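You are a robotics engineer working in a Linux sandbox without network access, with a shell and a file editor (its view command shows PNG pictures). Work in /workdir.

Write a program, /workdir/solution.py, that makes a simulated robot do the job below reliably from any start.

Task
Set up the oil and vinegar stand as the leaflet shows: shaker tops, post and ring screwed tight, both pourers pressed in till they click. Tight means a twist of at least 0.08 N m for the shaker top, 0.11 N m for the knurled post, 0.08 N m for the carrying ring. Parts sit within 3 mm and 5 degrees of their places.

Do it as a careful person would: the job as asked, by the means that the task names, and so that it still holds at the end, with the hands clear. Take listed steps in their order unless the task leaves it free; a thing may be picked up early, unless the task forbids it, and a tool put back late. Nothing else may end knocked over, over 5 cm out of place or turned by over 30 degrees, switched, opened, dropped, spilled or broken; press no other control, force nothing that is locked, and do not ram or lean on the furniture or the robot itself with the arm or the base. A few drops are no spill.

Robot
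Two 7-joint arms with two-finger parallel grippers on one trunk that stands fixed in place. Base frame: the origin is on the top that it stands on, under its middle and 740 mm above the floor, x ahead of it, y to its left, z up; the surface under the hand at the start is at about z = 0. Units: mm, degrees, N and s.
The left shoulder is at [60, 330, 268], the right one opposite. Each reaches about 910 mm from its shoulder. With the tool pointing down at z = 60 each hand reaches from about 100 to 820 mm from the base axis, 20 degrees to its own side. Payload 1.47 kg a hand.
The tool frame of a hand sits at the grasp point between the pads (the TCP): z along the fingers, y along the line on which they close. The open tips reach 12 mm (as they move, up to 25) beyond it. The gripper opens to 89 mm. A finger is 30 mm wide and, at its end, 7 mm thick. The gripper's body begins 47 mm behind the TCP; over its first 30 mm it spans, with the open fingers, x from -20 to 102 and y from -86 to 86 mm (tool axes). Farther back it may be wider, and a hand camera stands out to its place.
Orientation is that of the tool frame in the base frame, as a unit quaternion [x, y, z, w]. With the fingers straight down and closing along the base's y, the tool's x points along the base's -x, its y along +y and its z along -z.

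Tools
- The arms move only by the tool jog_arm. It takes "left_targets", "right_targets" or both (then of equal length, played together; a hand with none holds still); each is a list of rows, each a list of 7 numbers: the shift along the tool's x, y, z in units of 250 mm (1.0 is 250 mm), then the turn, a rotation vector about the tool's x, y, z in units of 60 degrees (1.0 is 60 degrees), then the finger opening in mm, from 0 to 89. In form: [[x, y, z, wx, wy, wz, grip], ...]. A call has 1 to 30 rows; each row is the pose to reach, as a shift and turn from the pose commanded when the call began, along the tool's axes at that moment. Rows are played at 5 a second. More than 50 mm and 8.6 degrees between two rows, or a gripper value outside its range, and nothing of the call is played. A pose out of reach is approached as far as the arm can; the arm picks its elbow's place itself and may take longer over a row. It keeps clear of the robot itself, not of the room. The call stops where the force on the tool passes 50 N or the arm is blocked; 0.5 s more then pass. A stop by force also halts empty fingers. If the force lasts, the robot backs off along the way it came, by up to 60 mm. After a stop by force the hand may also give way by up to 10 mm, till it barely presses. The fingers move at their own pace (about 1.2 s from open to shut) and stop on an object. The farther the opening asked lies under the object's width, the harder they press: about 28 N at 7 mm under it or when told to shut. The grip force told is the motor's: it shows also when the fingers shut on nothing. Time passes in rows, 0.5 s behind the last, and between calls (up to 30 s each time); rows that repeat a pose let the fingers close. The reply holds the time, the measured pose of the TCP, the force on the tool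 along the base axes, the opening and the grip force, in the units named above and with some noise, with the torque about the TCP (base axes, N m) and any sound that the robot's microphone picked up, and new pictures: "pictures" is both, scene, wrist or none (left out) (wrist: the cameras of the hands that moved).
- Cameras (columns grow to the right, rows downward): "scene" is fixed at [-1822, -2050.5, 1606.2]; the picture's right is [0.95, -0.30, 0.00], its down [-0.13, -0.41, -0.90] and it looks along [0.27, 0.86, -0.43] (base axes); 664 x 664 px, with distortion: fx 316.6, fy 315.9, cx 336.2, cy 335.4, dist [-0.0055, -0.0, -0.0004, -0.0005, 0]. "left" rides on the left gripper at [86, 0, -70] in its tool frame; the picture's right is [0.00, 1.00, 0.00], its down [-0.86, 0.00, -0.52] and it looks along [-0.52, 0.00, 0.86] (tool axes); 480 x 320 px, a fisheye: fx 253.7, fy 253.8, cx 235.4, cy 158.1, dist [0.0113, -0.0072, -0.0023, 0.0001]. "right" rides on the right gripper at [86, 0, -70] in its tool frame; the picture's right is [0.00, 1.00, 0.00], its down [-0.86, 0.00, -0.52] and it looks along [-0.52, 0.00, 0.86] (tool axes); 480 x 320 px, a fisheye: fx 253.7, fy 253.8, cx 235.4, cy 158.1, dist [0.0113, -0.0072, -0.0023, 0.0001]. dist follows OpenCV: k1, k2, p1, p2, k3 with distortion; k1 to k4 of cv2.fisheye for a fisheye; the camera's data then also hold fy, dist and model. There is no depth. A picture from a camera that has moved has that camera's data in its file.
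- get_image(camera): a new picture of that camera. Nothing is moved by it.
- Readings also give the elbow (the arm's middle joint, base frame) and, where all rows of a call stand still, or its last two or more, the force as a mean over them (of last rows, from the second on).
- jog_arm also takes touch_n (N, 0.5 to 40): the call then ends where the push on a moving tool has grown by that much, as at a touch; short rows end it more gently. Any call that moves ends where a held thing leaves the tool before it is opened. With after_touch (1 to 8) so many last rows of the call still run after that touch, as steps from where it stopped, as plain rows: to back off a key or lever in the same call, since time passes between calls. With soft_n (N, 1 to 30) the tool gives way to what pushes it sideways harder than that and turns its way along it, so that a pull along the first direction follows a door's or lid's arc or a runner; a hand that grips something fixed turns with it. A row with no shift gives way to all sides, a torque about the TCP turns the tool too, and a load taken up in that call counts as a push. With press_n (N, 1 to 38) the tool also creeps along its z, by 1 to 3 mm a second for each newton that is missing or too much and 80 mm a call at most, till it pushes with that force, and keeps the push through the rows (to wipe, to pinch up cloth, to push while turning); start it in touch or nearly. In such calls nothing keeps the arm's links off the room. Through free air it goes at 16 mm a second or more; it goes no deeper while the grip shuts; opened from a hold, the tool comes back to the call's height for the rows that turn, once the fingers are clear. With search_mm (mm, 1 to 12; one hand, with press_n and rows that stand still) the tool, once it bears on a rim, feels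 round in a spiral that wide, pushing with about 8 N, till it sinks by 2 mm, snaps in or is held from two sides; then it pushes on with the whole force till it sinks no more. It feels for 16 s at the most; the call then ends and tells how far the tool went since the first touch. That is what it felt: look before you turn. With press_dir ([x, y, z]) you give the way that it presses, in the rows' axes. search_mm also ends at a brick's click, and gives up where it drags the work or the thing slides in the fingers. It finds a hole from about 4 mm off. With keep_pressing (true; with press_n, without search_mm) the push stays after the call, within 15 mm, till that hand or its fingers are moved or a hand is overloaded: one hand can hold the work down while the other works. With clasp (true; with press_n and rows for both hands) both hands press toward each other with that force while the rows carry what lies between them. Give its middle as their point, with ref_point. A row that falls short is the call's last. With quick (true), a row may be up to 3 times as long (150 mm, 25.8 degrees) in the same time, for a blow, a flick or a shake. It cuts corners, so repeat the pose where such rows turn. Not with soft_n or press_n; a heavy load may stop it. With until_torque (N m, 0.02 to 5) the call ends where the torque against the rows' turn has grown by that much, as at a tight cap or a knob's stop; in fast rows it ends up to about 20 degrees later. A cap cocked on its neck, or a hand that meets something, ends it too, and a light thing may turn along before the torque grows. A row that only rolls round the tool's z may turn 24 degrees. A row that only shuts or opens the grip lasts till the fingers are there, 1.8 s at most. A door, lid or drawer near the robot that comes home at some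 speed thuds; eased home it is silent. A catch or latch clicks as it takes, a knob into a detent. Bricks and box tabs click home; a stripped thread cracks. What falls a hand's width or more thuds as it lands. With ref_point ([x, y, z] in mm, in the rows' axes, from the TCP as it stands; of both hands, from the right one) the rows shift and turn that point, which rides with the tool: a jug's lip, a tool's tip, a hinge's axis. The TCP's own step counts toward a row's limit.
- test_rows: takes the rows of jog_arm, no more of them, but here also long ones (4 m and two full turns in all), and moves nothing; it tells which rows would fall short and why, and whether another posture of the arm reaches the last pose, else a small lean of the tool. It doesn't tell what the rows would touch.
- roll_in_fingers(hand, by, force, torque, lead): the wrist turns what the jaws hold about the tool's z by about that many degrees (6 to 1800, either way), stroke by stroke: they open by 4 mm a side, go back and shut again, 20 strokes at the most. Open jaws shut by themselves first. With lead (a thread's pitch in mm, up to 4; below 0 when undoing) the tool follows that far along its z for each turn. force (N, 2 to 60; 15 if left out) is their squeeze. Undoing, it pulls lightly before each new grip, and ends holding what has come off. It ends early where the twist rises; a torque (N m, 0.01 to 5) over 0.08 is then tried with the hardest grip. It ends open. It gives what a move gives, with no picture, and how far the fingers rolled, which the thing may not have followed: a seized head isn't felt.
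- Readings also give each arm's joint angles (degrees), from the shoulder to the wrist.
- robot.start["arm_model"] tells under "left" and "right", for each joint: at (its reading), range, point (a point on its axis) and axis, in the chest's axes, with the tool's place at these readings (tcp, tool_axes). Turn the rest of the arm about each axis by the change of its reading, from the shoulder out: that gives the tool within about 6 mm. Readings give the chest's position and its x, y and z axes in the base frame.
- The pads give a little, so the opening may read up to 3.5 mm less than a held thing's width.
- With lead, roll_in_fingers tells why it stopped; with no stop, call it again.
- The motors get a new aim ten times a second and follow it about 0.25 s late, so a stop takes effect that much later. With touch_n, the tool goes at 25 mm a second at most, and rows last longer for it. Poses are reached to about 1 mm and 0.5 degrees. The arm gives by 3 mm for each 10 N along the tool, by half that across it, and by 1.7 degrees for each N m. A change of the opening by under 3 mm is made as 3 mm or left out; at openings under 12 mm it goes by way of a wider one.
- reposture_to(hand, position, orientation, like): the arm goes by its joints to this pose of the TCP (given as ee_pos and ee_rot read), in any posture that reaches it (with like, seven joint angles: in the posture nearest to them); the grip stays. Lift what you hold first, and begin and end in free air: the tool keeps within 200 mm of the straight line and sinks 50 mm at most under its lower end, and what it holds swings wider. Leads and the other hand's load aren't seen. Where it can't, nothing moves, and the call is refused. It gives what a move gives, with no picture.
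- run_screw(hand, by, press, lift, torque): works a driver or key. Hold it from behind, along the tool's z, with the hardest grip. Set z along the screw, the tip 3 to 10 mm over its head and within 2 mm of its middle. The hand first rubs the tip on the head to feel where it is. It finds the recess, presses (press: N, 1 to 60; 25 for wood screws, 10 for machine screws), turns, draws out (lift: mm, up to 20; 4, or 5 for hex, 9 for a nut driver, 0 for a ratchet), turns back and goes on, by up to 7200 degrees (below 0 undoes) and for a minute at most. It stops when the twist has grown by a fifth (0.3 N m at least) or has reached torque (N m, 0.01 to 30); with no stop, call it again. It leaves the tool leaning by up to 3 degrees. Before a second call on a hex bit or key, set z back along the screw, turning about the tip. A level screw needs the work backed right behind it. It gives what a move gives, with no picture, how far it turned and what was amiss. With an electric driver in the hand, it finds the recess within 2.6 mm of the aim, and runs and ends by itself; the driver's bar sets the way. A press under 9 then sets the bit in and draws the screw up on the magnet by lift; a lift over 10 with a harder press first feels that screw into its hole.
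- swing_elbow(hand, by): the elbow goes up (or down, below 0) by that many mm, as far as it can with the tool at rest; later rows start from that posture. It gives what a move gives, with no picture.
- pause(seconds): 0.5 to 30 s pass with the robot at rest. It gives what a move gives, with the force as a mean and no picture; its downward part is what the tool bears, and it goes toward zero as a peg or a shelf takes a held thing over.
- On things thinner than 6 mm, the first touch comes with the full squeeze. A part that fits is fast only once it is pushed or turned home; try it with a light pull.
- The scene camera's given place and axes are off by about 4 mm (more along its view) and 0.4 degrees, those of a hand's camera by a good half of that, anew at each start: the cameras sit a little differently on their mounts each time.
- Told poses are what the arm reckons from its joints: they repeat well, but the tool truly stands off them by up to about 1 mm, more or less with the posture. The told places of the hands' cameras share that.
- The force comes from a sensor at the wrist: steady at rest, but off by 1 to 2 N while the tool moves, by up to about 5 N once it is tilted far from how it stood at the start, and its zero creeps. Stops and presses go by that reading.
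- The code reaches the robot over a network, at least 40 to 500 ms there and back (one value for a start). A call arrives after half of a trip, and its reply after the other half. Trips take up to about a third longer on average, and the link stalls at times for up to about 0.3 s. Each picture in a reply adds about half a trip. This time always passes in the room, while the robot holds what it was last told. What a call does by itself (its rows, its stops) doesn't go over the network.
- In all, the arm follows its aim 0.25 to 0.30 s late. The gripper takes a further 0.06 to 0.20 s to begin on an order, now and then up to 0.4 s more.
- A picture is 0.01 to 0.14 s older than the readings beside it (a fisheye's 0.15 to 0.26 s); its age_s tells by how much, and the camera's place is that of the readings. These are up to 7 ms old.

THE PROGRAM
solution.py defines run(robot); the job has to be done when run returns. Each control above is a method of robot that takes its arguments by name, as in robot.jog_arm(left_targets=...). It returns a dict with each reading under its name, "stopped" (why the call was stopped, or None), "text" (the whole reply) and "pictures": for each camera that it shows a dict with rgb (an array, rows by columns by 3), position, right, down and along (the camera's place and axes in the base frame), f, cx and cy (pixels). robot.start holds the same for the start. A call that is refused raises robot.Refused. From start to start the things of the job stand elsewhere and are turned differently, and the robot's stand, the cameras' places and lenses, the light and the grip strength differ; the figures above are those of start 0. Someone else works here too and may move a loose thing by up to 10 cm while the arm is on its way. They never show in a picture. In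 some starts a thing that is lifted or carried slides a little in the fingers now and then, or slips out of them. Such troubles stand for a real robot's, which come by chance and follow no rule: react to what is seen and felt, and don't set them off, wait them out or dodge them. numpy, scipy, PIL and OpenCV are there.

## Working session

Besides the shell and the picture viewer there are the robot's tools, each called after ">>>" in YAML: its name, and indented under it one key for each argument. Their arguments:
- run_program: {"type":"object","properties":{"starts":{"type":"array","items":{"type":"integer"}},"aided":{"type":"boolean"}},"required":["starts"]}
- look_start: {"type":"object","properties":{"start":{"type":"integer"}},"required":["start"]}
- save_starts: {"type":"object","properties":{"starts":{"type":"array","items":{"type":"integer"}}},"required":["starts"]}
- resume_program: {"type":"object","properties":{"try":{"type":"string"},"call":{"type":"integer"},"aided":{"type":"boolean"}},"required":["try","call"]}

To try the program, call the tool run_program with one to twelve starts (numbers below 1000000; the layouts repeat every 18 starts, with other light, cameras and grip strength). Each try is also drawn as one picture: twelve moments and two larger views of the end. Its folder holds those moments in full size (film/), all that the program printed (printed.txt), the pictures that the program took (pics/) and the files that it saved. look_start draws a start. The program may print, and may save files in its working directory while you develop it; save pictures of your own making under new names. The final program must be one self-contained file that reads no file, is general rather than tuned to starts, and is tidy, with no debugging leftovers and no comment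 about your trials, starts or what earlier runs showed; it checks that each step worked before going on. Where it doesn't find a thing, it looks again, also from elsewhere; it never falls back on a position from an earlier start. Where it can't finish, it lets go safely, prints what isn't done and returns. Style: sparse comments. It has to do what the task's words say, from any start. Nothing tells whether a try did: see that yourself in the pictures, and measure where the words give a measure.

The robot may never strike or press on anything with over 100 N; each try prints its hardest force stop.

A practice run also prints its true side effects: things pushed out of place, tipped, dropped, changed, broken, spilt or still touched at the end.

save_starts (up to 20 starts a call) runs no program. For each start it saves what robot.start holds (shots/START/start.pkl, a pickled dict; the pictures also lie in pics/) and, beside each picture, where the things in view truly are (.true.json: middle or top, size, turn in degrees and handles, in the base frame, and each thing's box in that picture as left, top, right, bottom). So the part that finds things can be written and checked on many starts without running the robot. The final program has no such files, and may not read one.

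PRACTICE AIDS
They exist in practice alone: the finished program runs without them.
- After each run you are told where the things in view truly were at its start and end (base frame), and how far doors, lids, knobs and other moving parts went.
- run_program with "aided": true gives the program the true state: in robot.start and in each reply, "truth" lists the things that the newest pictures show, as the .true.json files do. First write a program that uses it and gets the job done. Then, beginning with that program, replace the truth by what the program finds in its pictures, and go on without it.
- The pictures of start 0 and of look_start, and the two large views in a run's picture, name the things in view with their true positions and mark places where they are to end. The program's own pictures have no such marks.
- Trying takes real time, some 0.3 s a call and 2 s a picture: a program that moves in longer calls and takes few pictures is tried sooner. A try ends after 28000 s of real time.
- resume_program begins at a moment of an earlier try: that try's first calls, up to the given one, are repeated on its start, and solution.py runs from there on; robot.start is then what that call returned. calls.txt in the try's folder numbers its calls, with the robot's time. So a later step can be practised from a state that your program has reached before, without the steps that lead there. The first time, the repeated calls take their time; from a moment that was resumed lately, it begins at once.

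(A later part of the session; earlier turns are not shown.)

```bash
cd /workdir && cat src/j_job.py dev/aid.py dev/aid_detect.py dev/truthpose.py dev/build.sh dev/load.py
```

```text
# ---------------------------------------------------------------- the job

TIGHT = .2


class Job:
    def __init__(self, robot):
        self.cell = Cell(robot)
        self.sight = Sight(self.cell)
        plinth = self.plinth = Thing('plinth', PLINTH)
        shakers, bottles = [Shaker('salt shaker'), Shaker('pepper shaker')], [Bottle('oil bottle'), Bottle('vinegar bottle')]
        post = Post('knurled post')
        self.steps = [*((shaker, plinth, at(*xy, 20)) for shaker, xy in zip(shakers, SQUARE_SEATS)),
                      *((Top('shaker top'), shaker, at(z=48)) for shaker in shakers),
                      (post, plinth, at(*STUD, 20)), (Ring('carrying ring'), post, at(z=130)),
                      *((bottle, plinth, at(*xy, 20)) for bottle, xy in zip(bottles, ROUND_SEATS)),
                      *((Pourer('pourer'), bottle, at(z=100)) for bottle in bottles)]
        self.cell.things = [plinth, Thing('leaflet', LEAFLET), Thing('block', BLOCK), *(step[0] for step in self.steps)]
        self.lost_at = np.array([350., 0, 0]), 300

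    def lose(self, thing):
        self.lost_at = thing.middle, 90
        thing.host = thing.local = None
        return Trouble(f'the {thing.name} is not where it was')

    def seats(self, part, host, seat):
        pose = host.pose @ seat
        pose[:3, :3] = self.plinth.pose[:3, :3] if not isinstance(part, Shaker) else pose[:3, :3]
        return pose @ rot_z(part.spins)

    def check_stand(self, view, host):
        if not self.sight.refit(self.plinth, view, [3, 3, .4, 0, 0, 2]):
            raise self.lose(self.plinth)
        if host is not self.plinth and not self.sight.refit(host, view, [.7, .7, 0, 0, 0, 1.5]):
            raise Trouble(f'the {host.name} is not seen in its place')

    def pick(self, part, plan):
        cell, arm, hold = self.cell, plan.arm, plan.hold
        held, before = inv(part.pose) @ plan.pose, part.middle
        arm.set_grip(plan.opening)
        cell.take_turn(arm, plan.joints)
        spin = 0 if part.pose[2, 2] > .9 and not isinstance(part, Shaker) else 6
        if not self.sight.refit(part, self.sight.look(arm), [4, 4, 0, 0, 0, spin]):
            raise self.lose(part)
        pose = part.pose @ held
        if length(part.middle - before) > 12 or np.isinf(cell.rate(arm, pose[None], pose[None] @ at(z=-HOVER), plan.opening)[1][0]):
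            return
        arm.straight(pose @ at(z=-HOVER + 15))
        if arm.straight(pose, step=5, touch_n=7)['stopped']:
            raise self.lose(part)
        arm.set_grip(0)
        if abs(arm.width - hold.width) > 3.5:
            raise self.lose(part)
        arm.load, arm.hold = part, hold
        part.ride_on(arm)
        part.local = inv(held)
        arm.straight(at(z=RISE) @ arm.aim)

    def bring_over(self, arm, seats):
        """Brings the part in the hand over one of the seats. Returns that seat and a picture from there."""
        part = arm.load
        plan = self.cell.plan_place(arm, part, seats, inv(part.local), arm.hold)
        if np.isinf(plan.cost):
            raise Trouble(f'the {part.name} cannot be put down with this grasp')
        seat = plan.pose @ part.local
        self.cell.take_turn(arm, plan.joints)
        view = self.sight.look(arm)
        self.sight.refit(part, view, [1.5, .3, 1.5, .5, 3, 1], arm.pose @ at(z=tip_reach(arm.width) - arm.hold.depth))
        return seat, view

    def lower(self, arm, seat, entry):
        """Lowers the part onto the seat, slowly from the height entry on. Returns how far above the seat it stopped."""
        target = seat @ inv(arm.load.local)
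        arm.straight(at(z=entry + 16) @ target)
        arm.straight(at(z=entry + 5) @ target, step=4)
        lag = (arm.aim - arm.pose)[:3, 3] * [1, 1, 0]
        if not arm.straight(at(*lag - 5 * UP) @ target, step=1.5, touch_n=5)['stopped']:
            raise Trouble(f'the {arm.load.name} met no seat')
        return arm.pose[2, 3] - target[2, 3]

    def let_go(self, arm, host, pose):
        part, arm.load = arm.load, None
        part.host = host
        part.pose = pose
        arm.set_grip(arm.hold.width + 10)
        arm.straight(arm.aim @ at(z=-HOVER))

    def put(self, arm, host, seat):
        part, start = arm.load, self.plinth.pose
        seats = self.seats(part, host, seat)
        chosen, view = self.bring_over(arm, seats)
        self.check_stand(view, host)
        chosen = self.seats(part, host, seat)[length((seats - chosen).reshape(-1, 16)).argmin()] @ at(z=part.travel)
        height = self.lower(arm, chosen, part.overlap)
        if height > 2.3:
            arm.jog(arm.aim[None], hold=2, press_n=9, search_mm=4, press_dir=(-arm.aim[2, :3]).tolist())
            if (part.pose - chosen)[2, 3] > 2.3:
                raise Trouble(f'the {part.name} does not go in')
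        if isinstance(part, Pourer):
            self.press(arm)
            chosen = chosen @ at(z=-part.travel)
        self.let_go(arm, host, chosen)
        self.check_seated(arm, part)

    def press(self, arm):
        start = arm.aim
        for depth in np.arange(1.2, 20, 1.2):
            if 'snap' in arm.heard:
                return
            if arm.read('wrist_force')[2] > 41:
                break
            arm.straight(at(z=-depth) @ start)
        raise Trouble('the pourer does not click')

    def check_seated(self, arm, part):
        view, meant = self.sight.look(arm), part.local
        self.check_stand(view, self.plinth)
        seen = self.sight.refit(part, view, [.7, .7, 2, 1, 1, 2], part.pose)
        off, part.local = inv(meant) @ part.local, meant
        if not seen or length(off[:3, 3]) > 2.8 or angle_between(off[:3, 2], UP) > 4:
            raise self.lose(part)

    def screw(self, part):
        cell, hold, ring = self.cell, part.twist, isinstance(part, Ring)
        opening = 56 if ring else hold.width + 12
        from_above = hold.spot @ pointing_down(0) @ at(z=hold.depth - tip_reach(hold.width))
        arm, rolls, joints = cell.plan_strokes(part.pose @ from_above, opening)
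        first = np.argmax(rolls % 180 == 0) if ring else 0
        arm.set_grip(opening)
        cell.take_turn(arm, joints[first])
        view = self.sight.look(arm)
        self.check_stand(view, self.plinth)
        if not self.sight.refit(part, view, [.7, .7, 0, 0, 0, 3 * ring]):
            raise self.lose(part)
        grip, roll, total = part.pose @ from_above, rolls[first], 360 * part.turns
        arm.straight(grip @ rot_z(roll) @ at(z=-30))
        if arm.straight(grip @ rot_z(roll), step=5, touch_n=7)['stopped']:
            raise Trouble(f'the hand met something at the {part.name}')
        while True:
            zero, idle = arm.read('wrist_force'), arm.read('wrist_torque')[2]
            arm.set_grip(0)
            if abs(arm.width - hold.width) > 3.5:
                raise self.lose(part)
            grip = at(*.1 * (arm.read('wrist_force') - zero) * [1, 1, 0]) @ grip
            span = rolls[-1] - roll
            fast = np.clip(total - 45 - part.turned, 0, span)
            angles = np.r_[np.linspace(0, fast, int(fast / 22) + 2), np.linspace(fast, span, int((span - fast) / 4) + 2)]
            angles = np.unique(angles)[1:]
            sunk = (np.minimum(part.turned + angles, total) - min(part.turned, total)) * part.travel / total
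            reply = arm.follow(grip @ rot_z(roll + angles) @ at(z=sunk), until_torque=TIGHT)
            done = (turn_of(inv(grip @ rot_z(roll)) @ arm.pose)[2] + 10) % 360 - 10
            twist, sunk = arm.read('wrist_torque')[2] - idle, np.interp(done, angles, sunk)
            part.turned += done
            part.local = part.local @ rot_z(-done) @ at(z=-sunk)
            grip = grip @ at(z=sunk)
            arm.set_grip(opening)
            if reply['stopped'] or part.turned > total + 400:
                break
            end, roll = roll + done, (rolls[0] + (roll + done - rolls[0]) % 180 if ring else rolls[0])
            arm.follow(grip @ rot_z(np.linspace(end, roll, int((end - roll) / 22) + 2)[1:]))
        arm.straight(arm.aim @ at(z=-HOVER))
        if twist < .14 or part.turned < total - 100:
            raise Trouble(f'the {part.name} is not tight')
        self.check_seated(arm, part)

    def advance(self, part, host, seat):
        """Does the next thing that the part needs, and tells whether it is done."""
        cell = self.cell
        self.sight.search(*self.lost_at)
        if isinstance(part.host, Arm):
            arm = part.host
            if arm.hold is part.holds[0] and self.stops is None:
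                arm.heard = ''
                self.put(arm, host, seat)
                return not part.turns
            stop, _ = self.bring_over(arm, self.stops)
            self.lower(arm, stop, 0)
            self.let_go(arm, None, stop)
        elif part.host is None:
            seats = self.seats(part, host, seat)
            plan, self.stops = cell.plan_pick(part, seats, part.holds[:1]), None
            if not plan:
                plan, self.stops = cell.plan_detour(part, seats)
            self.pick(part, plan)
        else:
            self.screw(part)
            return True
        return False

    def recover(self):
        for arm in self.cell.arms:
            arm.call('pause', seconds=1)
            if arm.load and abs(arm.width - arm.hold.width) > 4:
                self.lose(arm.load)
                arm.load = None
            if arm.load is None and arm.read('finger_force') > 5:
                arm.set_grip(arm.width + 12)
            if self.cell.gaps(arm, arm.joints[None], arm.width, arm.load_balls())[0] < 15 or arm.pose[2, 3] < 150:
                arm.straight(at(z=RISE) @ arm.aim if arm.load else arm.aim @ at(z=-40))

    def fold_arms(self):
        for arm in self.cell.arms:
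            arm.straight(at(z=max(0, 340 - arm.aim[2, 3])) @ arm.aim, step=40)
        self.cell.floor = 265
        for arm in self.cell.arms:
            self.cell.travel(arm, FOLDED)
            self.sight.look(arm)

    def run(self):
        self.fold_arms()
        for part, host, seat in self.steps:
            self.cell.doubt = 0
            for _ in range(16):
                try:
                    if self.advance(part, host, seat):
                        break
                except Trouble as trouble:
                    print(trouble)
                    self.cell.doubt += 2
                    self.recover()
            else:
                print('giving up at', part.name)
                break
        for arm in self.cell.arms:
            self.cell.travel(arm, arm.parked)


def run(robot):
    Job(robot).run()


# ======== dev aid
import pickle, time, traceback
np.set_printoptions(precision=1, suppress=True, linewidth=250)
TRUTH = []; NV = [0]; T0 = time.process_time()
_call = Arm.call
def call(self, tool, **o):
    r = _call(self, tool, **o)
    extra = {k: v for k, v in r.items() if not k.startswith(('left_', 'right_', 'chest', 'stopped')) and k not in ('text', 'pictures', 'truth', 'clock')}
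    if tool != 'pause':
        rows = o.get(self.side + '_targets', [])
        print(f"  {r['clock']:.0f} {self.side[0]} {tool[:3]}{len(rows) or ''}", {k: v for k, v in o.items() if k in ('touch_n', 'until_torque', 'search_mm')} or '', self.pose[:3, 3], 'q', np.round(self.joints).astype(int), 'w', self.width, 'F', self.read('wrist_force'), 'Tz %.2f' % self.read('wrist_torque')[2], (r['stopped'] or '')[:120], extra or '')
    return r
Arm.call = call
def look(self, arm):
    arm.call('pause', seconds=.5)
    r = arm.robot.get_image(camera=arm.side); p = r['pictures'][arm.side]
    TRUTH[:] = r.get('truth') or []
    v = self.take_in(arm, p); v.truth = list(TRUTH); NV[0] += 1; v.n = NV[0]
    import sys
    why = sys._getframe(1).f_code.co_name
    print('VIEW', v.n, why, arm.side, 'cpu %.0f' % (time.process_time() - T0))
    pickle.dump(dict(picture={**p, 'rgb': cv2.imencode('.png', p['rgb'])[1]}, pose=v.pose, tcp=arm.pose, side=arm.side, why=why, truth=v.truth, width=arm.width,
                     blockers=[(b.name, b.solids, b.pose) for b in v.blockers], things=[(t.name, t.pose, getattr(t.host, 'name', getattr(t.host, 'side', None))) for t in self.cell.things]), open(f'v{v.n:03d}.pkl', 'wb'))
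    return v
Sight.look = look
_fit = fit
def fit(thing, views, sigma, pivot=None, others=()):
    before = thing.pose; u = _fit(thing, views, sigma, pivot, others); d = thing.pose @ inv(before)
    if thing.name == 'fingers': print('    cal', round(u, 2), thing.pose[:3, 3]); return u
    if not QUIET[0]:
        ts = [t for t in getattr(views[-1], 'truth', []) if thing.name in t['name']]; msg = ''
        if ts:
            t = min(ts, key=lambda t: length(t['centre'] - thing.middle)); msg = f"truth {t['centre']} {t['yaw']} {t['tilt']} err {thing.middle - t['centre']}"
        print('    fit', thing.name, round(u, 2), 'moved', thing.pose[:3, 3] - before[:3, 3], turn_of(d), msg)
    return u
QUIET = [False]
_run = run
def run(robot):
    try: _run(robot)
    except Exception: print(traceback.format_exc())
    print('cpu', time.process_time() - T0)


def detect(self, views):
    v = views[-1]
    for t in v.truth:
        if length(t['centre'] - v.eye) > (900 if 'leaflet' in t['name'] else 560): continue
        pose = None
        for th in self.cell.things:
            if th.name in t['name'] and th.local is None and not any(o.name == th.name and length(o.middle - t['centre']) < 12 for o in self.cell.found()):
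                th.pose = true_pose(t); print('  found', th.name, t['centre'], t['tilt'])
                if th.name == 'plinth' and not self.cell.wall[:3].any(): self.cell.set_wall(th.pose)
Sight.detect = detect
def true_pose(t):
    c, name = np.array(t['centre'], float), t['name']
    if 'leaflet' in name: return at(c[0], c[1], 0) @ rot_z(t['yaw']) @ LEAFLET_LEAN
    if t['tilt'] < 3 or not any(k in name for k in ('ring', 'pourer', 'bottle', 'shaker', 'post')):
        return at(c[0], c[1], t['foot_top_z'][0]) @ rot_z(t['yaw'])
    if 'ring' in name: return at(*c) @ rot_z(t['yaw'] - 90) @ rot_y(t['tilt']) @ rot_z(90) @ at(z=-28.3)
    return at(*c) @ rot_z(t['yaw'] + 180) @ rot_y(t['tilt']) @ at(z=-t['size'][2] / 2)
#!/bin/bash
cd /workdir; cat src/*.py > solution.py; for f in "$@"; do cat dev/$f.py >> solution.py; done; python -m py_compile solution.py && wc -l solution.py
import glob, pickle, json, time, sys, os
for _f in sorted(glob.glob('/workdir/src/*.py')): exec(compile(open(_f).read(), _f, 'exec'))
np.set_printoptions(precision=2, suppress=True, linewidth=200)
def overlay(view, things, others=(), s=4, crop=None, gamma=.7, pad=14, rot=True):
    im = (255 * (np.clip(view.image, 0, 255) / 255) ** gamma).astype(np.uint8)[..., ::-1]
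    im = cv2.resize(im, None, fx=s, fy=s, interpolation=cv2.INTER_CUBIC); allp = []
    for t in things:
        P = view.visible_edges(t, [o for o in others if o is not t])
        if not len(P): continue
        uv, n, c = view.across_edges(t.pose, P, 3); off, st = nearest_edge(c); allp.append(uv)
        for p, o, k in zip(uv, off, st):
            cv2.circle(im, tuple(np.rint((p + .5) * s - .5).astype(int).tolist()), 1, (0, 255, 0) if abs(o) < 1 and k > 7 else (0, 0, 255), -1)
    if crop and allp:
        uv = np.vstack(allp); c = (uv.min(0) + uv.max(0)) / 2; h = max((uv.max(0) - uv.min(0)) / 2) + pad
        M = np.array([[crop / (2 * h * s), 0, -(c[0] - h) * crop / (2 * h)], [0, crop / (2 * h * s), -(c[1] - h) * crop / (2 * h)]])
        im = cv2.warpAffine(im, M, (crop, crop))
    elif crop: im = cv2.resize(im, (crop, crop))
    return np.ascontiguousarray(im[::-1, ::-1]) if rot else im
def sheet(ims, cols, name='/tmp/m.png', labels=None):
    h = max(i.shape[0] for i in ims); w = max(i.shape[1] for i in ims)
    W = np.zeros((h * ((len(ims) + cols - 1) // cols), w * cols, 3), np.uint8)
    for k, i in enumerate(ims):
        W[k // cols * h:k // cols * h + i.shape[0], k % cols * w:k % cols * w + i.shape[1]] = i
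        if labels: cv2.putText(W, labels[k], (k % cols * w + 3, k // cols * h + 14), 0, .45, (0, 255, 255), 1)
    cv2.imwrite(name, W)
```

```bash
cd /workdir && cat src/f_cell.py
```

```text
# ---------------------------------------------------------------- getting about

HOVER, RISE, WALL = 60, 25, 490
Plan = namedtuple('Plan', 'cost arm pose joints opening hold')


class Cell:
    """The arms, what stands round them, and the ways between."""

    def __init__(self, robot):
        self.readings = dict(robot.start)
        self.arms = [Arm(robot, side, self.readings) for side in HANDS]
        feet = [drum(r, 0, z, PLAIN, *arm.base[:2]) for arm in self.arms for r, z in ((67, 18), (52, 215))]
        self.trunk = Thing('trunk', MAST + feet, at())
        self.things = []
        self.floor = self.doubt = 0
        self.wall = np.array([0, 0, 0, 1e3])

    def found(self):
        return [thing for thing in self.things if thing.pose is not None]

    def other(self, arm):
        return self.arms[arm is self.arms[0]]

    def gaps(self, arm, q, opening, load=None, other=None):
        """The free space round the arm, and round what it holds, for each row of joint angles."""
        centres, radii = arm.balls(q, opening, load)
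        d = np.minimum(centres @ self.wall[:3] + self.wall[3], centres[..., 2] - self.floor)
        d += 8 * ((radii < 4) & (d > 4))
        for thing in [self.trunk, *self.found()]:
            if thing is not arm.load:
                d = np.minimum(d, thing.distance(centres))
        their_centres, their_radii = self.other(arm).balls((self.other(arm).joints if other is None else other)[None], OPEN)
        big = their_radii > 15
        apart = cdist(centres.reshape(-1, 3), their_centres[0, big]) - their_radii[big] - 8
        d = np.minimum(d, apart.min(1).reshape(d.shape))
        return (d - radii * np.where(radii > 15, 1.12, 1)).min(1)

    def set_wall(self, plinth):
        """Takes the wall to run behind the stand, and gives each arm a rest as far out of the way as the wall allows."""
        inward = -plinth[:3, 1]
        self.wall = np.r_[inward, WALL - inward @ plinth[:3, 3]]
        q = np.array([[q1, *fold] for q1 in range(-90, 31, 10) for fold in (FOLDED[1:], (0, 0, 95, 0, 85, 0))], float)
        for arm in self.arms:
            merit = np.minimum(length(arm.forward(q)[0][:, :2, 3] - plinth[:2, 3]), 520) - np.abs(q[:, 0]) + 2 * q[:, 1]
            arm.parked = q[np.argmax(merit + 20 * np.minimum(self.gaps(arm, q, OPEN, other=FOLDED), 35))]

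    def route(self, arm, goal):
        """Joint waypoints to the goal, from a roadmap whose edges are checked only when a shortest way uses them."""
        ends, load = np.array([arm.joints, goal]), arm.load_balls()
        poses = arm.forward(ends)[0]
        tight = self.gaps(arm, ends, arm.width, load) - 1
        shifts = [at(z=z) @ poses @ at(z=-back) for z, back in ((40, 0), (90, 0), (150, 0), (240, 0), (0, 70), (90, 70))]
        near, ok = arm.solve(np.array(shifts), np.tile(ends, (len(shifts), 1)))
        near = near[ok]

        def clear(q):
            away = np.abs(q[:, None] - ends).max(-1)
            ok = self.gaps(arm, q, arm.width, load) >= np.minimum((tight + margin / 35 * away).min(1), margin)
            return ok & (arm.spill_angle(q) < arm.spill_angle(ends).max() + 20)

        def free(a, b):
            q = np.linspace(a, b, int(np.abs(b - a).max() / 1.5) + 2)
            return clear(q[1::7]).all() and clear(q).all()

        for spread, margin in ((12, 22), (30, 22), (20, 14), (50, 14), (20, 7), (50, 7)):
            mixed = ends[0] + RNG.uniform(-.3, 1.3, (120, 1)).clip(0, 1) * (ends[1] - ends[0])
            mixed += spread * RNG.normal([0, -.5, 0, -.3, 0, 0, 0], [1, 1, 0, 1, 1, 1, 1], (120, 7))
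            extra = np.vstack([near, arm.levelled(mixed[arm.allows(mixed)])])
            nodes = np.vstack([ends, extra[clear(extra)]])
            hands = arm.forward(nodes)[0][:, :3, 3]
            cost = cdist(nodes, nodes, 'chebyshev') + cdist(hands, hands) / 5 + 20
            checked = set()
            for _ in range(400):
                total, after = dijkstra(cost, indices=1, return_predecessors=True)
                if np.isinf(total[0]):
                    break
                path = [0]
                while path[-1] != 1:
                    path.append(after[path[-1]])
                for i, j in zip(path, path[1:]):
                    if (i, j) not in checked and not free(nodes[i], nodes[j]):
                        cost[i, j] = cost[j, i] = 0
                        break
                    checked.add((i, j))
                else:
                    return nodes[path]
        raise Trouble(f'no free way for the {arm.side} arm')

    def travel(self, arm, goal):
        path = self.route(arm, goal)
        for a, b in zip(path, path[1:]):
            for parts in range(1, 9):
                q = np.linspace(a, b, 2 * parts + 1)
                hands = arm.forward(q)[0][:, :3, 3]
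                if length(hands[1::2] - (hands[:-1:2] + hands[2::2]) / 2).max() < 35 and np.abs(q[2] - q[0]).max() < 150:
                    break
            for stop in q[2::2] if np.abs(b - a).max() > .5 else ():
                arm.repose(stop)

    def take_turn(self, arm, goal):
        """Brings the arm to the goal, once the other one is out of the way."""
        other = self.other(arm)
        if other.load is None and np.abs(other.joints - other.parked).max() > 5:
            self.travel(other, other.parked)
        self.travel(arm, goal)

    def rate(self, arm, poses, starts, opening):
        """Joint angles at the starts, and the cost of the straight ways from there to the poses."""
        q, ok = arm.solve(poses)
        begin = q.copy()
        begin[ok], reached = arm.solve(starts[ok], q[ok])
        ok[ok] = reached & (np.abs(begin - q)[ok].max(1) < 40)
        cost = np.full(len(q), np.inf)
        if ok.any():
            gaps = [self.gaps(arm, (q + k * (begin - q))[ok], opening, other=self.other(arm).parked) for k in (0, .3, .6, 1)]
            gap = np.minimum(np.min(gaps, 0), gaps[-1] - 4)
            slack = np.minimum(q[ok] - arm.limits[:, 0], arm.limits[:, 1] - q[ok]).min(1).clip(0, q[ok, 3] - 20)
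            cost[ok] = np.where(gap > 1, 60 / np.maximum(gap, 1), np.inf) + 20 / (slack + 2)
        return begin, cost + np.abs(begin - arm.joints).max(1) / 80 + self.doubt * RNG.random(len(q))


    def pick_options(self, arm, part, hold):
        """For each pitch, the best way to take the part, with the finger tips kept off the table."""
        pitch, roll = np.meshgrid(hold.pitches, part.rolls, indexing='ij')
        tip = tip_reach(hold.width)
        poses = part.pose @ hold.spot @ pointing_down(roll, pitch)
        poses = poses @ at(x=hold.shift * np.sin(np.radians(pitch)), z=hold.depth - tip)
        corners = np.array([[x, y * (hold.width / 2 + 7), tip] for x in (-15, 15) for y in (-1, 1)])
        back = (1.5 - apply(poses, corners)[..., 2].min(-1)).clip(0) / np.maximum(-poses[..., 2, 2], .1)
        poses, ok = poses @ at(z=-back), (back < hold.depth - 2.2) & (poses[..., 2, 2] < .1)
        best = {}
        for spare, extra in ((26, 0), (11, 4)):
            q, cost = np.zeros(ok.shape + (7,)), np.full(ok.shape, np.inf)
            q[ok], cost[ok] = self.rate(arm, poses[ok], poses[ok] @ at(z=-HOVER), hold.width + spare)
            cost += extra + angle_between(poses[..., :3, 2], [0, 0, -1]) / 8
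            for i, j in enumerate(cost.argmin(1)):
                if cost[i, j] < (best[i].cost if i in best else np.inf):
                    best[i] = Plan(cost[i, j], arm, poses[i, j], q[i, j], hold.width + spare, hold)
        return list(best.values())

    def plan_place(self, arm, part, seats, held, hold):
        """The best of the seats for a part that the tool holds at the pose held, in the part's frame."""
        poses, opening = seats @ held, hold.width + 10
        q, cost = self.rate(arm, poses, at(z=part.overlap + RISE) @ poses, opening)
        ok = np.isfinite(cost)
        cost[ok] += self.rate(arm, poses[ok], poses[ok] @ at(z=-HOVER), opening)[1]
        cost += isinstance(part, Ring) * 8 * (np.abs(seats[:, :3, 0] @ seats[0, :3, 0]) < .99)
        i = cost.argmin()
        return Plan(cost[i] / 2, arm, poses[i], q[i], opening, hold)

    def plan_pick(self, part, seats, holds):
        """The cheapest grasp that also serves to put the part on one of the seats."""
        plans = [pick._replace(cost=pick.cost + self.plan_place(arm, part, seats, inv(part.pose) @ pick.pose, hold).cost)
                 for arm in self.arms for hold in holds for pick in self.pick_options(arm, part, hold)]
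        return min((plan for plan in plans if plan.cost < 70), key=lambda plan: plan.cost, default=None)

    def free_spots(self, part, near):
        """Poses of the part at rest on the table, well away from all else, the nearest first."""
        spots = RNG.uniform([150, -450, 0], [650, 450, 0], (600, 3))
        others = [thing for thing in [self.trunk, *self.found()] if thing is not part]
        room = np.min([thing.distance(spots + [0, 0, 15], 200) for thing in others], 0)
        to_wall = spots @ self.wall[:3] + self.wall[3]
        spots = spots[(room > 45 + part.high[2] / 2) & (to_wall > 300) & (to_wall < 780)]
        for spot in spots[np.argsort(length(spots - near) + 200 * RNG.random(len(spots)))][:30]:
            rest = rot_z(RNG.uniform(0, 360)) @ part.rests[RNG.integers(len(part.rests))]
            yield at(*spot - apply(rest, [[0, 0, part.high[2] / 2]])[0] * [1, 1, 0]) @ rest

    def plan_detour(self, part, seats):
        """A grasp and a place on the table from which the part is easier to fit."""
        start, fallback = part.pose, None
        for spot in self.free_spots(part, part.middle):
            stops = spot @ rot_z(part.rolls - part.rolls[0])
            plan = self.plan_pick(part, stops, part.holds)
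            if plan:
                part.pose = spot
                onward = self.plan_pick(part, seats, part.holds[:1])
                part.pose = start
                if onward and onward.cost < 35:
                    return plan, stops
                if not fallback or spot[2, 2] > fallback[1][0, 2, 2]:
                    fallback = plan, stops
        if not fallback:
            raise Trouble(f'no way to take hold of the {part.name}')
        return fallback

    def plan_strokes(self, grip, opening):
        """The arm with the widest free range of rolls about a grip from above; these rolls, and their joints."""
        plans = []
        for arm in self.arms:
            rolls = np.arange(0, 360, 6.)
            poses = grip @ rot_z(rolls)
            q, cost = self.rate(arm, poses, poses @ at(z=-HOVER), opening)
            free = cost < 25
            joined = free & np.roll(free, 1) & (np.abs(q - np.roll(q, 1, 0)).max(1) < 20)
            for first in np.nonzero(free & ~joined)[0]:
                n = np.argmin(np.roll(joined, -first - 1)) + 1
                busy = np.abs(arm.joints - arm.parked).max() > 5
                plans.append((n * (2 if busy else 1), arm, rolls[first] + 6 * np.arange(n), np.roll(q, -first, 0)[:n]))
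        if not plans:
            raise Trouble('no room to turn the hand')
        return max(plans, key=lambda plan: plan[0])[1:]
```

```bash
cd /workdir && head -c 16000 runs/019_start3/printed.txt | cut -c1-260
```

```text
    cal 0.63 [ 1.5 -0.  -1.5]
    cal 0.56 [-1.7 -4.2 -0.4]
  1 l jog1  [376.6 106.9 340.8] q [  45  -18   -8  116   -2   81 -143] w 88.8 F [ 0.1  0.1 -0.1] Tz 0.00  {"left joints allow a turn about the tool's z of": [30.0, -330.0]}
  2 r jog1  [ 405.7 -222.9  339.7] q [  78  -36  -44  120  -24   88 -139] w 88.8 F [-0.3  0.2 -0.1] Tz -0.01  {"right joints allow a turn about the tool's z of": [340.0, -80.0]}
  5 l rep  [290.  329.9 401.5] q [  0 -45   0 125   0 100   0] w 88.8 F [ 0.1 -0.4  0.3] Tz 0.00  
    cal 0.62 [ 1.5 -0.  -1.5]
VIEW 1 fold_arms left cpu 0
  10 r rep  [ 289.7 -330.   402. ] q [  0 -45   0 125   0 100   0] w 88.8 F [-0.2  0.2  0. ] Tz 0.00  
    cal 0.58 [-1.8 -4.2 -0.4]
VIEW 2 fold_arms right cpu 0
  12 r jog1  [ 289.8 -330.   402. ] q [  0 -45   0 125   0 100   0] w 88.8 F [-0.1  0.1  0. ] Tz 0.00  {"right joints allow a turn about the tool's z of": [280.0, -280.0]}
  13 r rep  [ 389.5 -176.6  407.8] q [ 24 -19   0 106   0  94   7] w 88.8 F [-0.1 -0.1 -0.1] Tz 0.00  
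  16 r rep  [385.1  50.  351.5] q [47  7  2 87  0 88 13] w 88.8 F [-0.1  0.2  0.1] Tz 0.00  
    cal 0.58 [-1.7 -4.2 -0.4]
VIEW 3 search right cpu 0
  found salt shaker [440.0, -34.0, 29.0] 0
  found pepper shaker [413.0, 78.0, 29.0] 0
  found oil bottle [339.0, 270.0, 58.0] 0
  found vinegar bottle [395.0, 381.0, 58.0] 0
  found knurled post [358.0, -142.0, 75.0] 0
  found carrying ring [172.0, -12.0, 7.0] 98
  found pourer [542.0, -191.0, 11.0] 90
  found pourer [210.0, -130.0, 11.0] 90
  found plinth [305.0, 50.0, 20.0] 0
  found leaflet [636.0, 133.0, 133.0] 0
  found block [353.0, -202.0, 10.0] 0
  18 l rep  [399.9 420.2 404.4] q [-15 -22   0 110   0  93   0] w 88.8 F [ 0.2  0.2 -0.3] Tz 0.00  
  19 l rep  [472.7 568.9 361.2] q [-22   0  -8  95   0  85   0] w 88.8 F [ 0.   0.  -0.5] Tz 0.01  
  21 r rep  [ 573.7 -119.8  269.3] q [18 25  0 76 11 89 45] w 88.8 F [ 0.1  0.5 -0.4] Tz 0.02  
    cal 0.59 [-1.7 -4.2 -0.4]
VIEW 4 search right cpu 1
  found shaker top [212.0, -271.0, 9.0] 0
  23 l rep  [472.4 567.7 361.6] q [-22   0  -8  95   0  85   0] w 88.8 F [0.1 0.  0.2] Tz 0.01  
  25 r rep  [516.9 -43.2 240.5] q [28 22  0 85  9 84 37] w 88.8 F [-0.2  0.1 -0.3] Tz 0.02  
    cal 0.6 [-1.7 -4.2 -0.4]
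VIEW 5 search right cpu 1
  27 l rep  [472.5 567.5 361.6] q [-22   0  -8  95   0  85   0] w 88.8 F [ 0.1 -0.1  0.1] Tz 0.01  
  29 r rep  [563.8 -67.3 256.3] q [28 23 -2 81  5 81 40] w 88.8 F [-0.2  0.1 -0.1] Tz 0.01  
VIEW 6 search right cpu 1
  31 l rep  [472.5 567.6 361.6] q [-22   0  -8  95   0  85   0] w 88.8 F [ 0.  -0.2  0.1] Tz 0.00  
  33 r rep  [318.9 152.8 252.1] q [61 16  1 92 -1 74 -5] w 88.8 F [-0.1  0.1 -0.3] Tz 0.01  
VIEW 7 search right cpu 1
  found shaker top [126.0, -165.0, 9.0] 0
  37 r jog1  [318.8 152.9 252.1] q [61 16  1 92 -1 74 -5] w 60.1 F [-0.2  0.  -0.2] Tz 0.01  {"right joints allow a turn about the tool's z of": [180.0, -170.0]}
  38 l rep  [472.5 567.6 361.6] q [-22   0  -8  95   0  85   0] w 88.8 F [-0.2  0.   0.1] Tz 0.01  
  40 r rep  [439.8 -32.7 113.2] q [ 38  11   0 123   0  46  -7] w 60.1 F [-0.3 -0.1 -0.2] Tz 0.00  
VIEW 8 pick right cpu 1
    fit salt shaker 0.9 moved [1.  0.9 0. ] [ 0.   0.  -0.3] truth [440.0, -34.0, 29.0] 135.0 0 err [ 1.   0.9 -0.5]
  43 r jog1  [441.5 -32.7  97.6] q [ 38  13   0 124   0  43  -7] w 60.1 F [ 0.2  0.  -0.2] Tz 0.00  {"right joints allow a turn about the tool's z of": [190.0, -210.0]}
  45 r jog9 {'touch_n': 7} [441.5 -32.9  52.9] q [ 37  18   0 125   0  37  -7] w 60.1 F [ 0.   0.  -0.2] Tz 0.00  {"right joints allow a turn about the tool's z of": [220.0, -210.0]}
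  47 r jog1  [441.6 -32.8  53.1] q [ 37  18   0 125   0  37  -7] w 34.0 F [-0.3  0.3  0.3] Tz -0.01  {"right joints allow a turn about the tool's z of": [220.0, -210.0]}
  47 r jog1  [440.7 -33.5  77.4] q [ 37  15   1 125   0  40  -6] w 34.0 F [ 0.  -0.1 -1. ] Tz 0.00  {"right joints allow a turn about the tool's z of": [190.0, -210.0]}
  48 l rep  [472.5 567.5 361.6] q [-22   0  -8  95   0  85   0] w 88.8 F [-0.1  0.   0.1] Tz 0.01  
  50 r rep  [441.4 -34.6 117.3] q [ 37  11   1 123   0  46  -7] w 34.0 F [-0.2  0.1 -0.9] Tz 0.00  
  52 r rep  [267.9  96.  112.9] q [ 64  10   0 125   0  45 -26] w 34.0 F [-0.1 -0.1 -0.9] Tz 0.00  
VIEW 9 bring_over right cpu 2
    fit salt shaker 0.77 moved [-0.   0.2 -0. ] [0.9 0.1 0.4] truth [268.0, 94.0, 88.0] 180.0 0 err [0.5 1.2 0.6]
    fit plinth 0.95 moved [-0.1  0.4 -0.4] [ 0.   0.  -0.1] truth [305.0, 50.0, 20.0] -90.0 0 err [-0.1  0.4 -0.3]
  54 r jog1  [268.9  97.2 104.6] q [ 64  11   0 125   0  44 -25] w 34.0 F [-0.3 -0.1 -0.9] Tz 0.01  {"right joints allow a turn about the tool's z of": [240.0, -150.0]}
  56 r jog3  [269.   96.1  92.9] q [ 64  12   0 126  -1  43 -25] w 34.0 F [-0.3  0.1 -0.9] Tz 0.00  {"right joints allow a turn about the tool's z of": [210.0, -160.0]}
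  60 r jog18 {'touch_n': 5} [269.2  97.2  73.2] q [ 64  15   0 126  -1  40 -25] w 34.0 F [-0.2  0.   0. ] Tz 0.01 stopped in row 17 (right hand): the force on the tool changed by as much as was asked; the commanded pose now lies on th {"right joints allow a tu
  60 r jog1  [268.3  96.5  73. ] q [ 64  15   0 126  -1  40 -25] w 44.0 F [-0.2  0.  -0.4] Tz 0.01  {"right joints allow a turn about the tool's z of": [210.0, -160.0]}
  62 r jog3  [268.   97.1 133. ] q [ 63   8   1 123  -1  49 -25] w 44.0 F [-0.2  0.1 -0.3] Tz 0.01  {"right joints allow a turn about the tool's z of": [200.0, -150.0]}
VIEW 10 check_seated right cpu 2
    fit plinth 0.93 moved [-0.1  0.  -0.6] [ 0.   0.  -0.1] truth [305.0, 50.0, 20.0] -90.0 0 err [-0.2  0.4 -0.9]
    fit salt shaker 0.9 moved [-0.  -0.1  0.4] [0.1 0.  0. ] truth [269.0, 95.0, 49.0] 179.0 0 err [-0.3  0.8 -1.1]
  64 r jog1  [267.9  97.6 132.9] q [ 63   8   1 123  -1  49 -25] w 60.1 F [ 0.  -0.3 -0.4] Tz 0.01  {"right joints allow a turn about the tool's z of": [200.0, -150.0]}
  65 l rep  [472.5 567.6 361.6] q [-22   0  -8  95   0  85   0] w 88.8 F [-0.1 -0.1  0. ] Tz -0.01  
  67 r rep  [412.8  78.5 111.2] q [ 48  21   1 110  -1  49 -18] w 60.1 F [-0.3 -0.2 -0.2] Tz 0.00  
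VIEW 11 pick right cpu 2
    fit pepper shaker 0.62 moved [-0.3  0.9  0. ] [ 0.   0.  -0.4] truth [413.0, 78.0, 29.0] 157.0 0 err [-0.3  0.9 -0.5]
  70 r jog1  [413.2  79.1  98.1] q [ 48  22   1 110  -1  48 -17] w 60.1 F [-0.2 -0.1 -0.1] Tz 0.00  {"right joints allow a turn about the tool's z of": [230.0, -190.0]}
  72 r jog9 {'touch_n': 7} [412.9  78.8  52.1] q [ 48  27   2 112  -1  42 -17] w 60.1 F [-0.2 -0.1 -0.1] Tz 0.01  {"right joints allow a turn about the tool's z of": [230.0, -190.0]}
  74 r jog1  [412.8  78.8  52.3] q [ 48  27   2 112  -1  42 -17] w 34.0 F [-0.3 -0.1  0.1] Tz 0.01  {"right joints allow a turn about the tool's z of": [230.0, -190.0]}
  75 r jog1  [412.6  78.7  76.9] q [ 48  24   2 111  -1  45 -17] w 34.0 F [-0.3 -0.2 -1. ] Tz -0.01  {"right joints allow a turn about the tool's z of": [230.0, -190.0]}
  76 l rep  [472.5 567.6 361.6] q [-22   0  -8  95   0  85   0] w 88.8 F [-0.2 -0.2  0. ] Tz 0.00  
  77 r rep  [413.2  77.7 116.4] q [ 47  20   2 110  -1  50 -17] w 34.0 F [-0.1  0.1 -0.8] Tz 0.00  
  78 r rep  [268.1   5.  112.2] q [ 49  -4   9 142   1  42 -32] w 34.0 F [ 0.  -0.2 -0.8] Tz 0.00  
VIEW 12 bring_over right cpu 2
    fit pepper shaker 0.7 moved [-0.4 -2.3 -0.6] [-1.2  0.3  0.3] truth [268.0, 5.0, 88.0] 180.0 0 err [ 0.3 -1.4 -0.3]
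    fit plinth 0.81 moved [0.5 0.2 0.3] [ 0.   0.  -0.2] truth [305.0, 50.0, 20.0] -90.0 0 err [ 0.3  0.6 -0.7]
  80 r jog1  [268.4   6.1 104.3] q [ 49  -3   9 143   1  39 -32] w 34.0 F [-0.3 -0.1 -1.1] Tz 0.00  {"right joints allow a turn about the tool's z of": [210.0, -140.0]}
  82 r jog3  [269.    6.8  93.5] q [ 49  -2   9 144   1  37 -32] w 34.0 F [-0.4 -0.2 -1. ] Tz 0.01  {"right joints allow a turn about the tool's z of": [200.0, -140.0]}
  84 r jog18 {'touch_n': 5} [268.9   5.4  83.6] q [ 49   0   9 144   0  35 -31] w 34.0 F [-0.4 -1.  -0.8] Tz 0.02 stopped in row 9 (right hand): the force on the tool changed by as much as was asked; the commanded pose now lies on the {"right joints allow a tu
  86 r jog3 {'search_mm': 4} [269.1   5.9  72.4] q [ 49   2   9 144   0  34 -31] w 34.0 F [-0.5 -0.8  0.3] Tz 0.00 stopped in row 3 (right hand): it sank and bears again, or is held from two sides; the commanded pose is now the measure {"right joints allow a t
  88 r jog1  [269.2   5.9  72.3] q [ 49   2   9 144   0  34 -31] w 44.0 F [-0.3 -0.3 -0.2] Tz 0.00  {"right joints allow a turn about the tool's z of": [200.0, -140.0]}
  89 r jog3  [268.8   5.5 133. ] q [ 49  -6   9 141   2  46 -33] w 44.0 F [-0.2  0.1 -0.2] Tz 0.00  {"right joints allow a turn about the tool's z of": [210.0, -140.0]}
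VIEW 13 check_seated right cpu 3
    fit plinth 0.79 moved [-0.1  0.1  0. ] [ 0.   0.  -0.1] truth [305.0, 50.0, 20.0] -90.0 0 err [ 0.2  0.7 -0.6]
    fit pepper shaker 0.8 moved [ 0.   0.3 -0.7] [0.1 0.  0.5] truth [269.0, 5.0, 49.0] 180.0 0 err [-0.3  0.7 -1.9]
  92 l jog1  [472.5 567.6 361.6] q [-22   0  -8  95   0  85   0] w 58.8 F [-0.1 -0.1  0.1] Tz 0.00  {"left joints allow a turn about the tool's z of": [170.0, -170.0]}
  94 r rep  [ 474.9 -141.2  243.6] q [ 30  -3  -6 118   0  66 -16] w 44.0 F [-0.4  0.  -0.1] Tz 0.00  
  96 r rep  [ 528.8 -411.9  362.1] q [ 11   0 -21  95   0  85   0] w 44.0 F [-0.2  0.  -0.3] Tz 0.01  
  98 l rep  [600.1 304.7 298.7] q [ 6 10 -4 94  2 73 11] w 58.8 F [-0.1  0.   0.2] Tz -0.01  
  100 l rep  [546. -11. 227.] q [37 19 -3 94  3 61 21] w 58.8 F [ 0.4 -0.4 -0.1] Tz -0.01  
  101 l rep  [ 307.7 -253.1  151.3] q [66 29  0 93  4 49 32] w 58.8 F [0.3 0.1 0.3] Tz -0.02  
  102 l rep  [ 210.6 -270.    88.9] q [76 37  0 88  0 54 30] w 58.8 F [ 0.2 -0.3  0.6] Tz -0.01  
VIEW 14 pick left cpu 3
    fit shaker top 0.66 moved [-0.2 -1.3  0. ] [0. 0. 0.] truth [212.0, -271.0, 9.0] -120.0 0 err [-0.2 -1.3 -0.5]
  105 l jog1  [ 212.2 -272.2   73.4] q [76 39  0 88  0 53 31] w 58.8 F [-0.1  0.2  0.1] Tz 0.00  {"left joints allow a turn about the tool's z of": [80.0, -170.0]}
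  108 l jog9 {'touch_n': 7} [ 212.  -272.4   28.3] q [76 43  0 89  0 48 31] w 58.8 F [-0.1 -0.2  0.3] Tz 0.01  {"left joints allow a turn about the tool's z of": [80.0, -170.0]}
  109 l jog1  [ 212.  -272.5   28.6] q [76 43  0 89  0 48 31] w 32.3 F [-0.3 -0.1  0.5] Tz 0.00  {"left joints allow a turn about the tool's z of": [80.0, -170.0]}
  110 l jog1  [ 211.8 -272.3   53.7] q [76 40  0 89  0 51 31] w 32.3 F [ 0.2 -0.1  0.6] Tz -0.01  {"left joints allow a turn about the tool's z of": [80.0, -170.0]}
  112 r rep  [ 529.2 -412.9  361.5] q [ 11   0 -21  95   0  85   0] w 44.0 F [-0.4 -0.3 -0.2] Tz -0.01  
  114 l rep  [285.7 -96.3 128.9] q [ 63  10  -1 123   0  48  39] w 32.3 F [0.  0.1 0.1] Tz 0.00  
  115 l rep  [268.6  96.2 125. ] q [ 47 -22   1 157   1  45  47] w 32.3 F [-0.1  0.   0.4] Tz 0.00  
VIEW 15 bring_over left cpu 3
    fit shaker top 0.7 moved [-0.2 -0.  -0.3] [-0.  -2.3 -0. ] truth [267.0, 96.0, 105.0] -76.0 0 err [ 1.3 -0.1 -0.5]
    fit plinth 0.86 moved [ 0.1 -1.1  0.2] [0.  0.  0.2] truth [305.0, 50.0, 20.0] -90.0 0 err [ 0.3 -0.4 -0.4]
    fit salt shaker 0.71 moved [-0.1 -0.3  0. ] [0.  0.  0.1] truth [269.0, 95.0, 49.0] 179.0 0 err [ 0.1 -0.1 -1. ]
  118 l jog1  [270.4  94.8 121.2] q [ 47 -19   0 155   2  46  46] w 32.3 F [ 0.1  0.3 -0.1] Tz 0.00  {"left joints allow a turn about the tool's z of": [270.0, -170.0]}
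  119 l jog3  [269.9  95.2 110.1] q [ 47 -18   1 156   2  43  45] w 32.3 F [0.1 0.  0.1] Tz 0.00  {"left joints allow a turn about the tool's z of": [270.0, -170.0]}
  122 l jog10 {'touch_n': 5} [270.7  94.7 100.4] q [ 47 -16   1 157   2  41  45] w 32.3 F [-0.2  0.5  1.2] Tz 0.00 stopped in row 10 (left hand): the force on the tool changed by as much as was asked; the commanded pose now lies on the {"left joints allow a tu
  123 l jog1  [270.7  94.7 100.4] q [ 47 -16   0 157   3  41  45] w 42.4 F [0.1 0.2 0.4] Tz 0.00  {"left joints allow a turn about the tool's z of": [270.0, -140.0]}
  124 l jog3  [272.9  95.  160.6] q [ 46 -24   1 152   3  54  45] w 42.4 F [-0.1  0.4  0.1] Tz 0.00  {"left joints allow a turn about the tool's z of": [270.0, -170.0]}
VIEW 16 check_seated left cpu 3
    fit plinth 0.83 moved [0.3 0.  0. ] [0.  0.  0.1] truth [305.0, 50.0, 20.0] -90.0 0 err [ 0.6 -0.3 -0.4]
    fit shaker top 0.82 moved [-0.2  0.2 -1.4] [-0.2 -0.9 -0. ] truth [268.0, 95.0, 80.0] -76.0 0 err [ 1.   0.1 -0.4]
  127 l jog1  [273.1  94.7 160.4] q [ 46 -24   1 152   3  54  45] w 45.2 F [-0.2  0.4  0.2] Tz 0.00  {"left joints allow a turn about the tool's z of": [270.0, -170.0]}
  128 r rep  [ 528.6 -413.4  361.4] q [ 11   0 -21  95   0  85   0] w 44.0 F [-0.2 -0.2 -0.3] Tz 0.01  
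  131 l rep  [269.2  94.9 161.1] q [ 45 -26   3 153   2  53 164] w 45.2 F [0.1 0.4 0.1] Tz 0.00  
VIEW 17 screw left cpu 3
    fit plinth 0.98 moved [-1.   0.8  0.1] [0.  0.  0.1] truth [305.0, 50.0, 20.0] -90.0 0 err [-0.3  0.4 -0.3]
    fit shaker top 0.65 moved [-0.1  0.5  0. ] [0. 0. 0.] truth [268.0, 95.0, 80.0] -76.0 0 err [0.3 1.1 1.1]
  133 l jog2  [267.7  96.6 130.7] q [ 45 -22   4 156   2  46 164] w 45.2 F [0.1 0.1 0.4] Tz 0.00  {"left joints allow a turn about the tool's z of": [360.0, -60.0]}
  135 l jog6 {'touch_n': 7} [268.1  96.3 101.2] q [ 44 -18   4 158   2  40 164] w 45.2 F [0.1 0.1 0.3] Tz 0.00  {"left joints allow a turn about the tool's z of": [360.0, -60.0]}
  136 l jog1  [268.1  96.3 101.1] q [ 44 -18   4 158   2  40 164] w 32.3 F [ 0.  -0.1  0.4] Tz -0.01  {"left joints allow a turn about the tool's z of": [360.0, -60.0]}
  140 l jog16 {'until_torque': 0.2} [268.2  96.   99.1] q [ 100  -28  -55  157  -33   45 -146] w 32.3 F [-0.4  0.4  4.3] Tz 0.01  {"left joints allow a turn about the tool's z of": [50.0, -350.0]}
  142 l jog1  [268.1  96.1  99. ] q [ 100  -28  -55  157  -33   45 -146] w 44.4 F [0.  0.  0.1] Tz 0.00  {"left joints allow a turn about the tool's z of": [50.0, -350.0]}
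  146 l jog16  [268.   96.3  97.6] q [ 44 -18   4 159   2  39 164] w 44.4 F [0.1 0.  0.4] Tz 0.00  {"left joints allow a turn about the tool's z of": [360.0, -60.0]}
  147 l jog1  [268.1  96.2  97.7] q [ 44 -18   4 159   2  39 164] w 32.3 F [ 0.3 -0.1  0.6] Tz 0.00  {"left joints allow a turn about the tool's z of": [360.0, -60.0]}
  153 l jog26 {'until_torque': 0.2} [268.4  96.1  96.4] q [ 77 -20 -30 158 -16  40 -32] w 32.3 F [ 1.  -0.2  1.3] Tz 0.00 stopped in row 22 (left hand): the torque grew by the amount asked; the commanded pose is now the measured one {"left joints allow a turn 
  154 l jog1  [268.4  96.2  96.3] q [ 77 -20 -30 158 -16  40 -32] w 44.4 F [0.1 0.3 0.6] Tz 0.00  {"left joints allow a turn about the tool's z of": [180.0, -220.0]}
  156 l jog3  [268.7  96.4 156.5] q [ 75 -28 -26 154 -16  53 -31] w 44.4 F [-0.3  0.1  0. ] Tz 0.00  {"left joints allow a turn about the tool's z of": [180.0, -260.0]}
the shaker top is not tight
  160 l jog1  [268.8  96.3 156.1] q [ 75 -28 -26 154 -16  53 -31] w 44.4 F [-0.4  0.   0.1] Tz -0.01  {"left joints allow a turn about the tool's z of": [180.0, -260.0]}
  161 r rep  [ 528.6 -413.4  361.4] q [ 11   0 -21  95   0  85   0] w 44.0 F [-0.2 -0.1 -0.2] Tz 0.00  
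  164 l rep  [268.5  95.7 160.3] q [ 59 -27 -10 154  -6  52  66] w 44.4 F [0.1 0.3 0.5] Tz -0.01  
  166 l rep  [268.1  96.2 156.5] q [ 49 -26   0 154   0  52 167] w 44.4 F [ 0.1 -0.3  0.3] Tz -0.01  
VIEW 18 screw left cpu 4
    fit plinth 0.97 moved [-0.1  0.2  0.2] [ 0.  0. -0.] truth [305.0, 50.0, 20.0] -90.0 0 err [-0.4  0.6 -0.1]
    fit shaker top 0.71 moved [0.2 0.1 0. ] [ 0.  0. -0.] truth [269.0, 95.0, 77.0] 103.0 0 err [-0.6  1.4 -0.7]
  168 l jog2  [268.4  96.  126.4] q [ 48 -22   0 157   0  45 166] w 44.4 F [ 0.1 -0.3  0.4] Tz -0.01  {"left joints allow a turn about the tool's z of": [360.0, -10.0]}
  170 l jog6 
```

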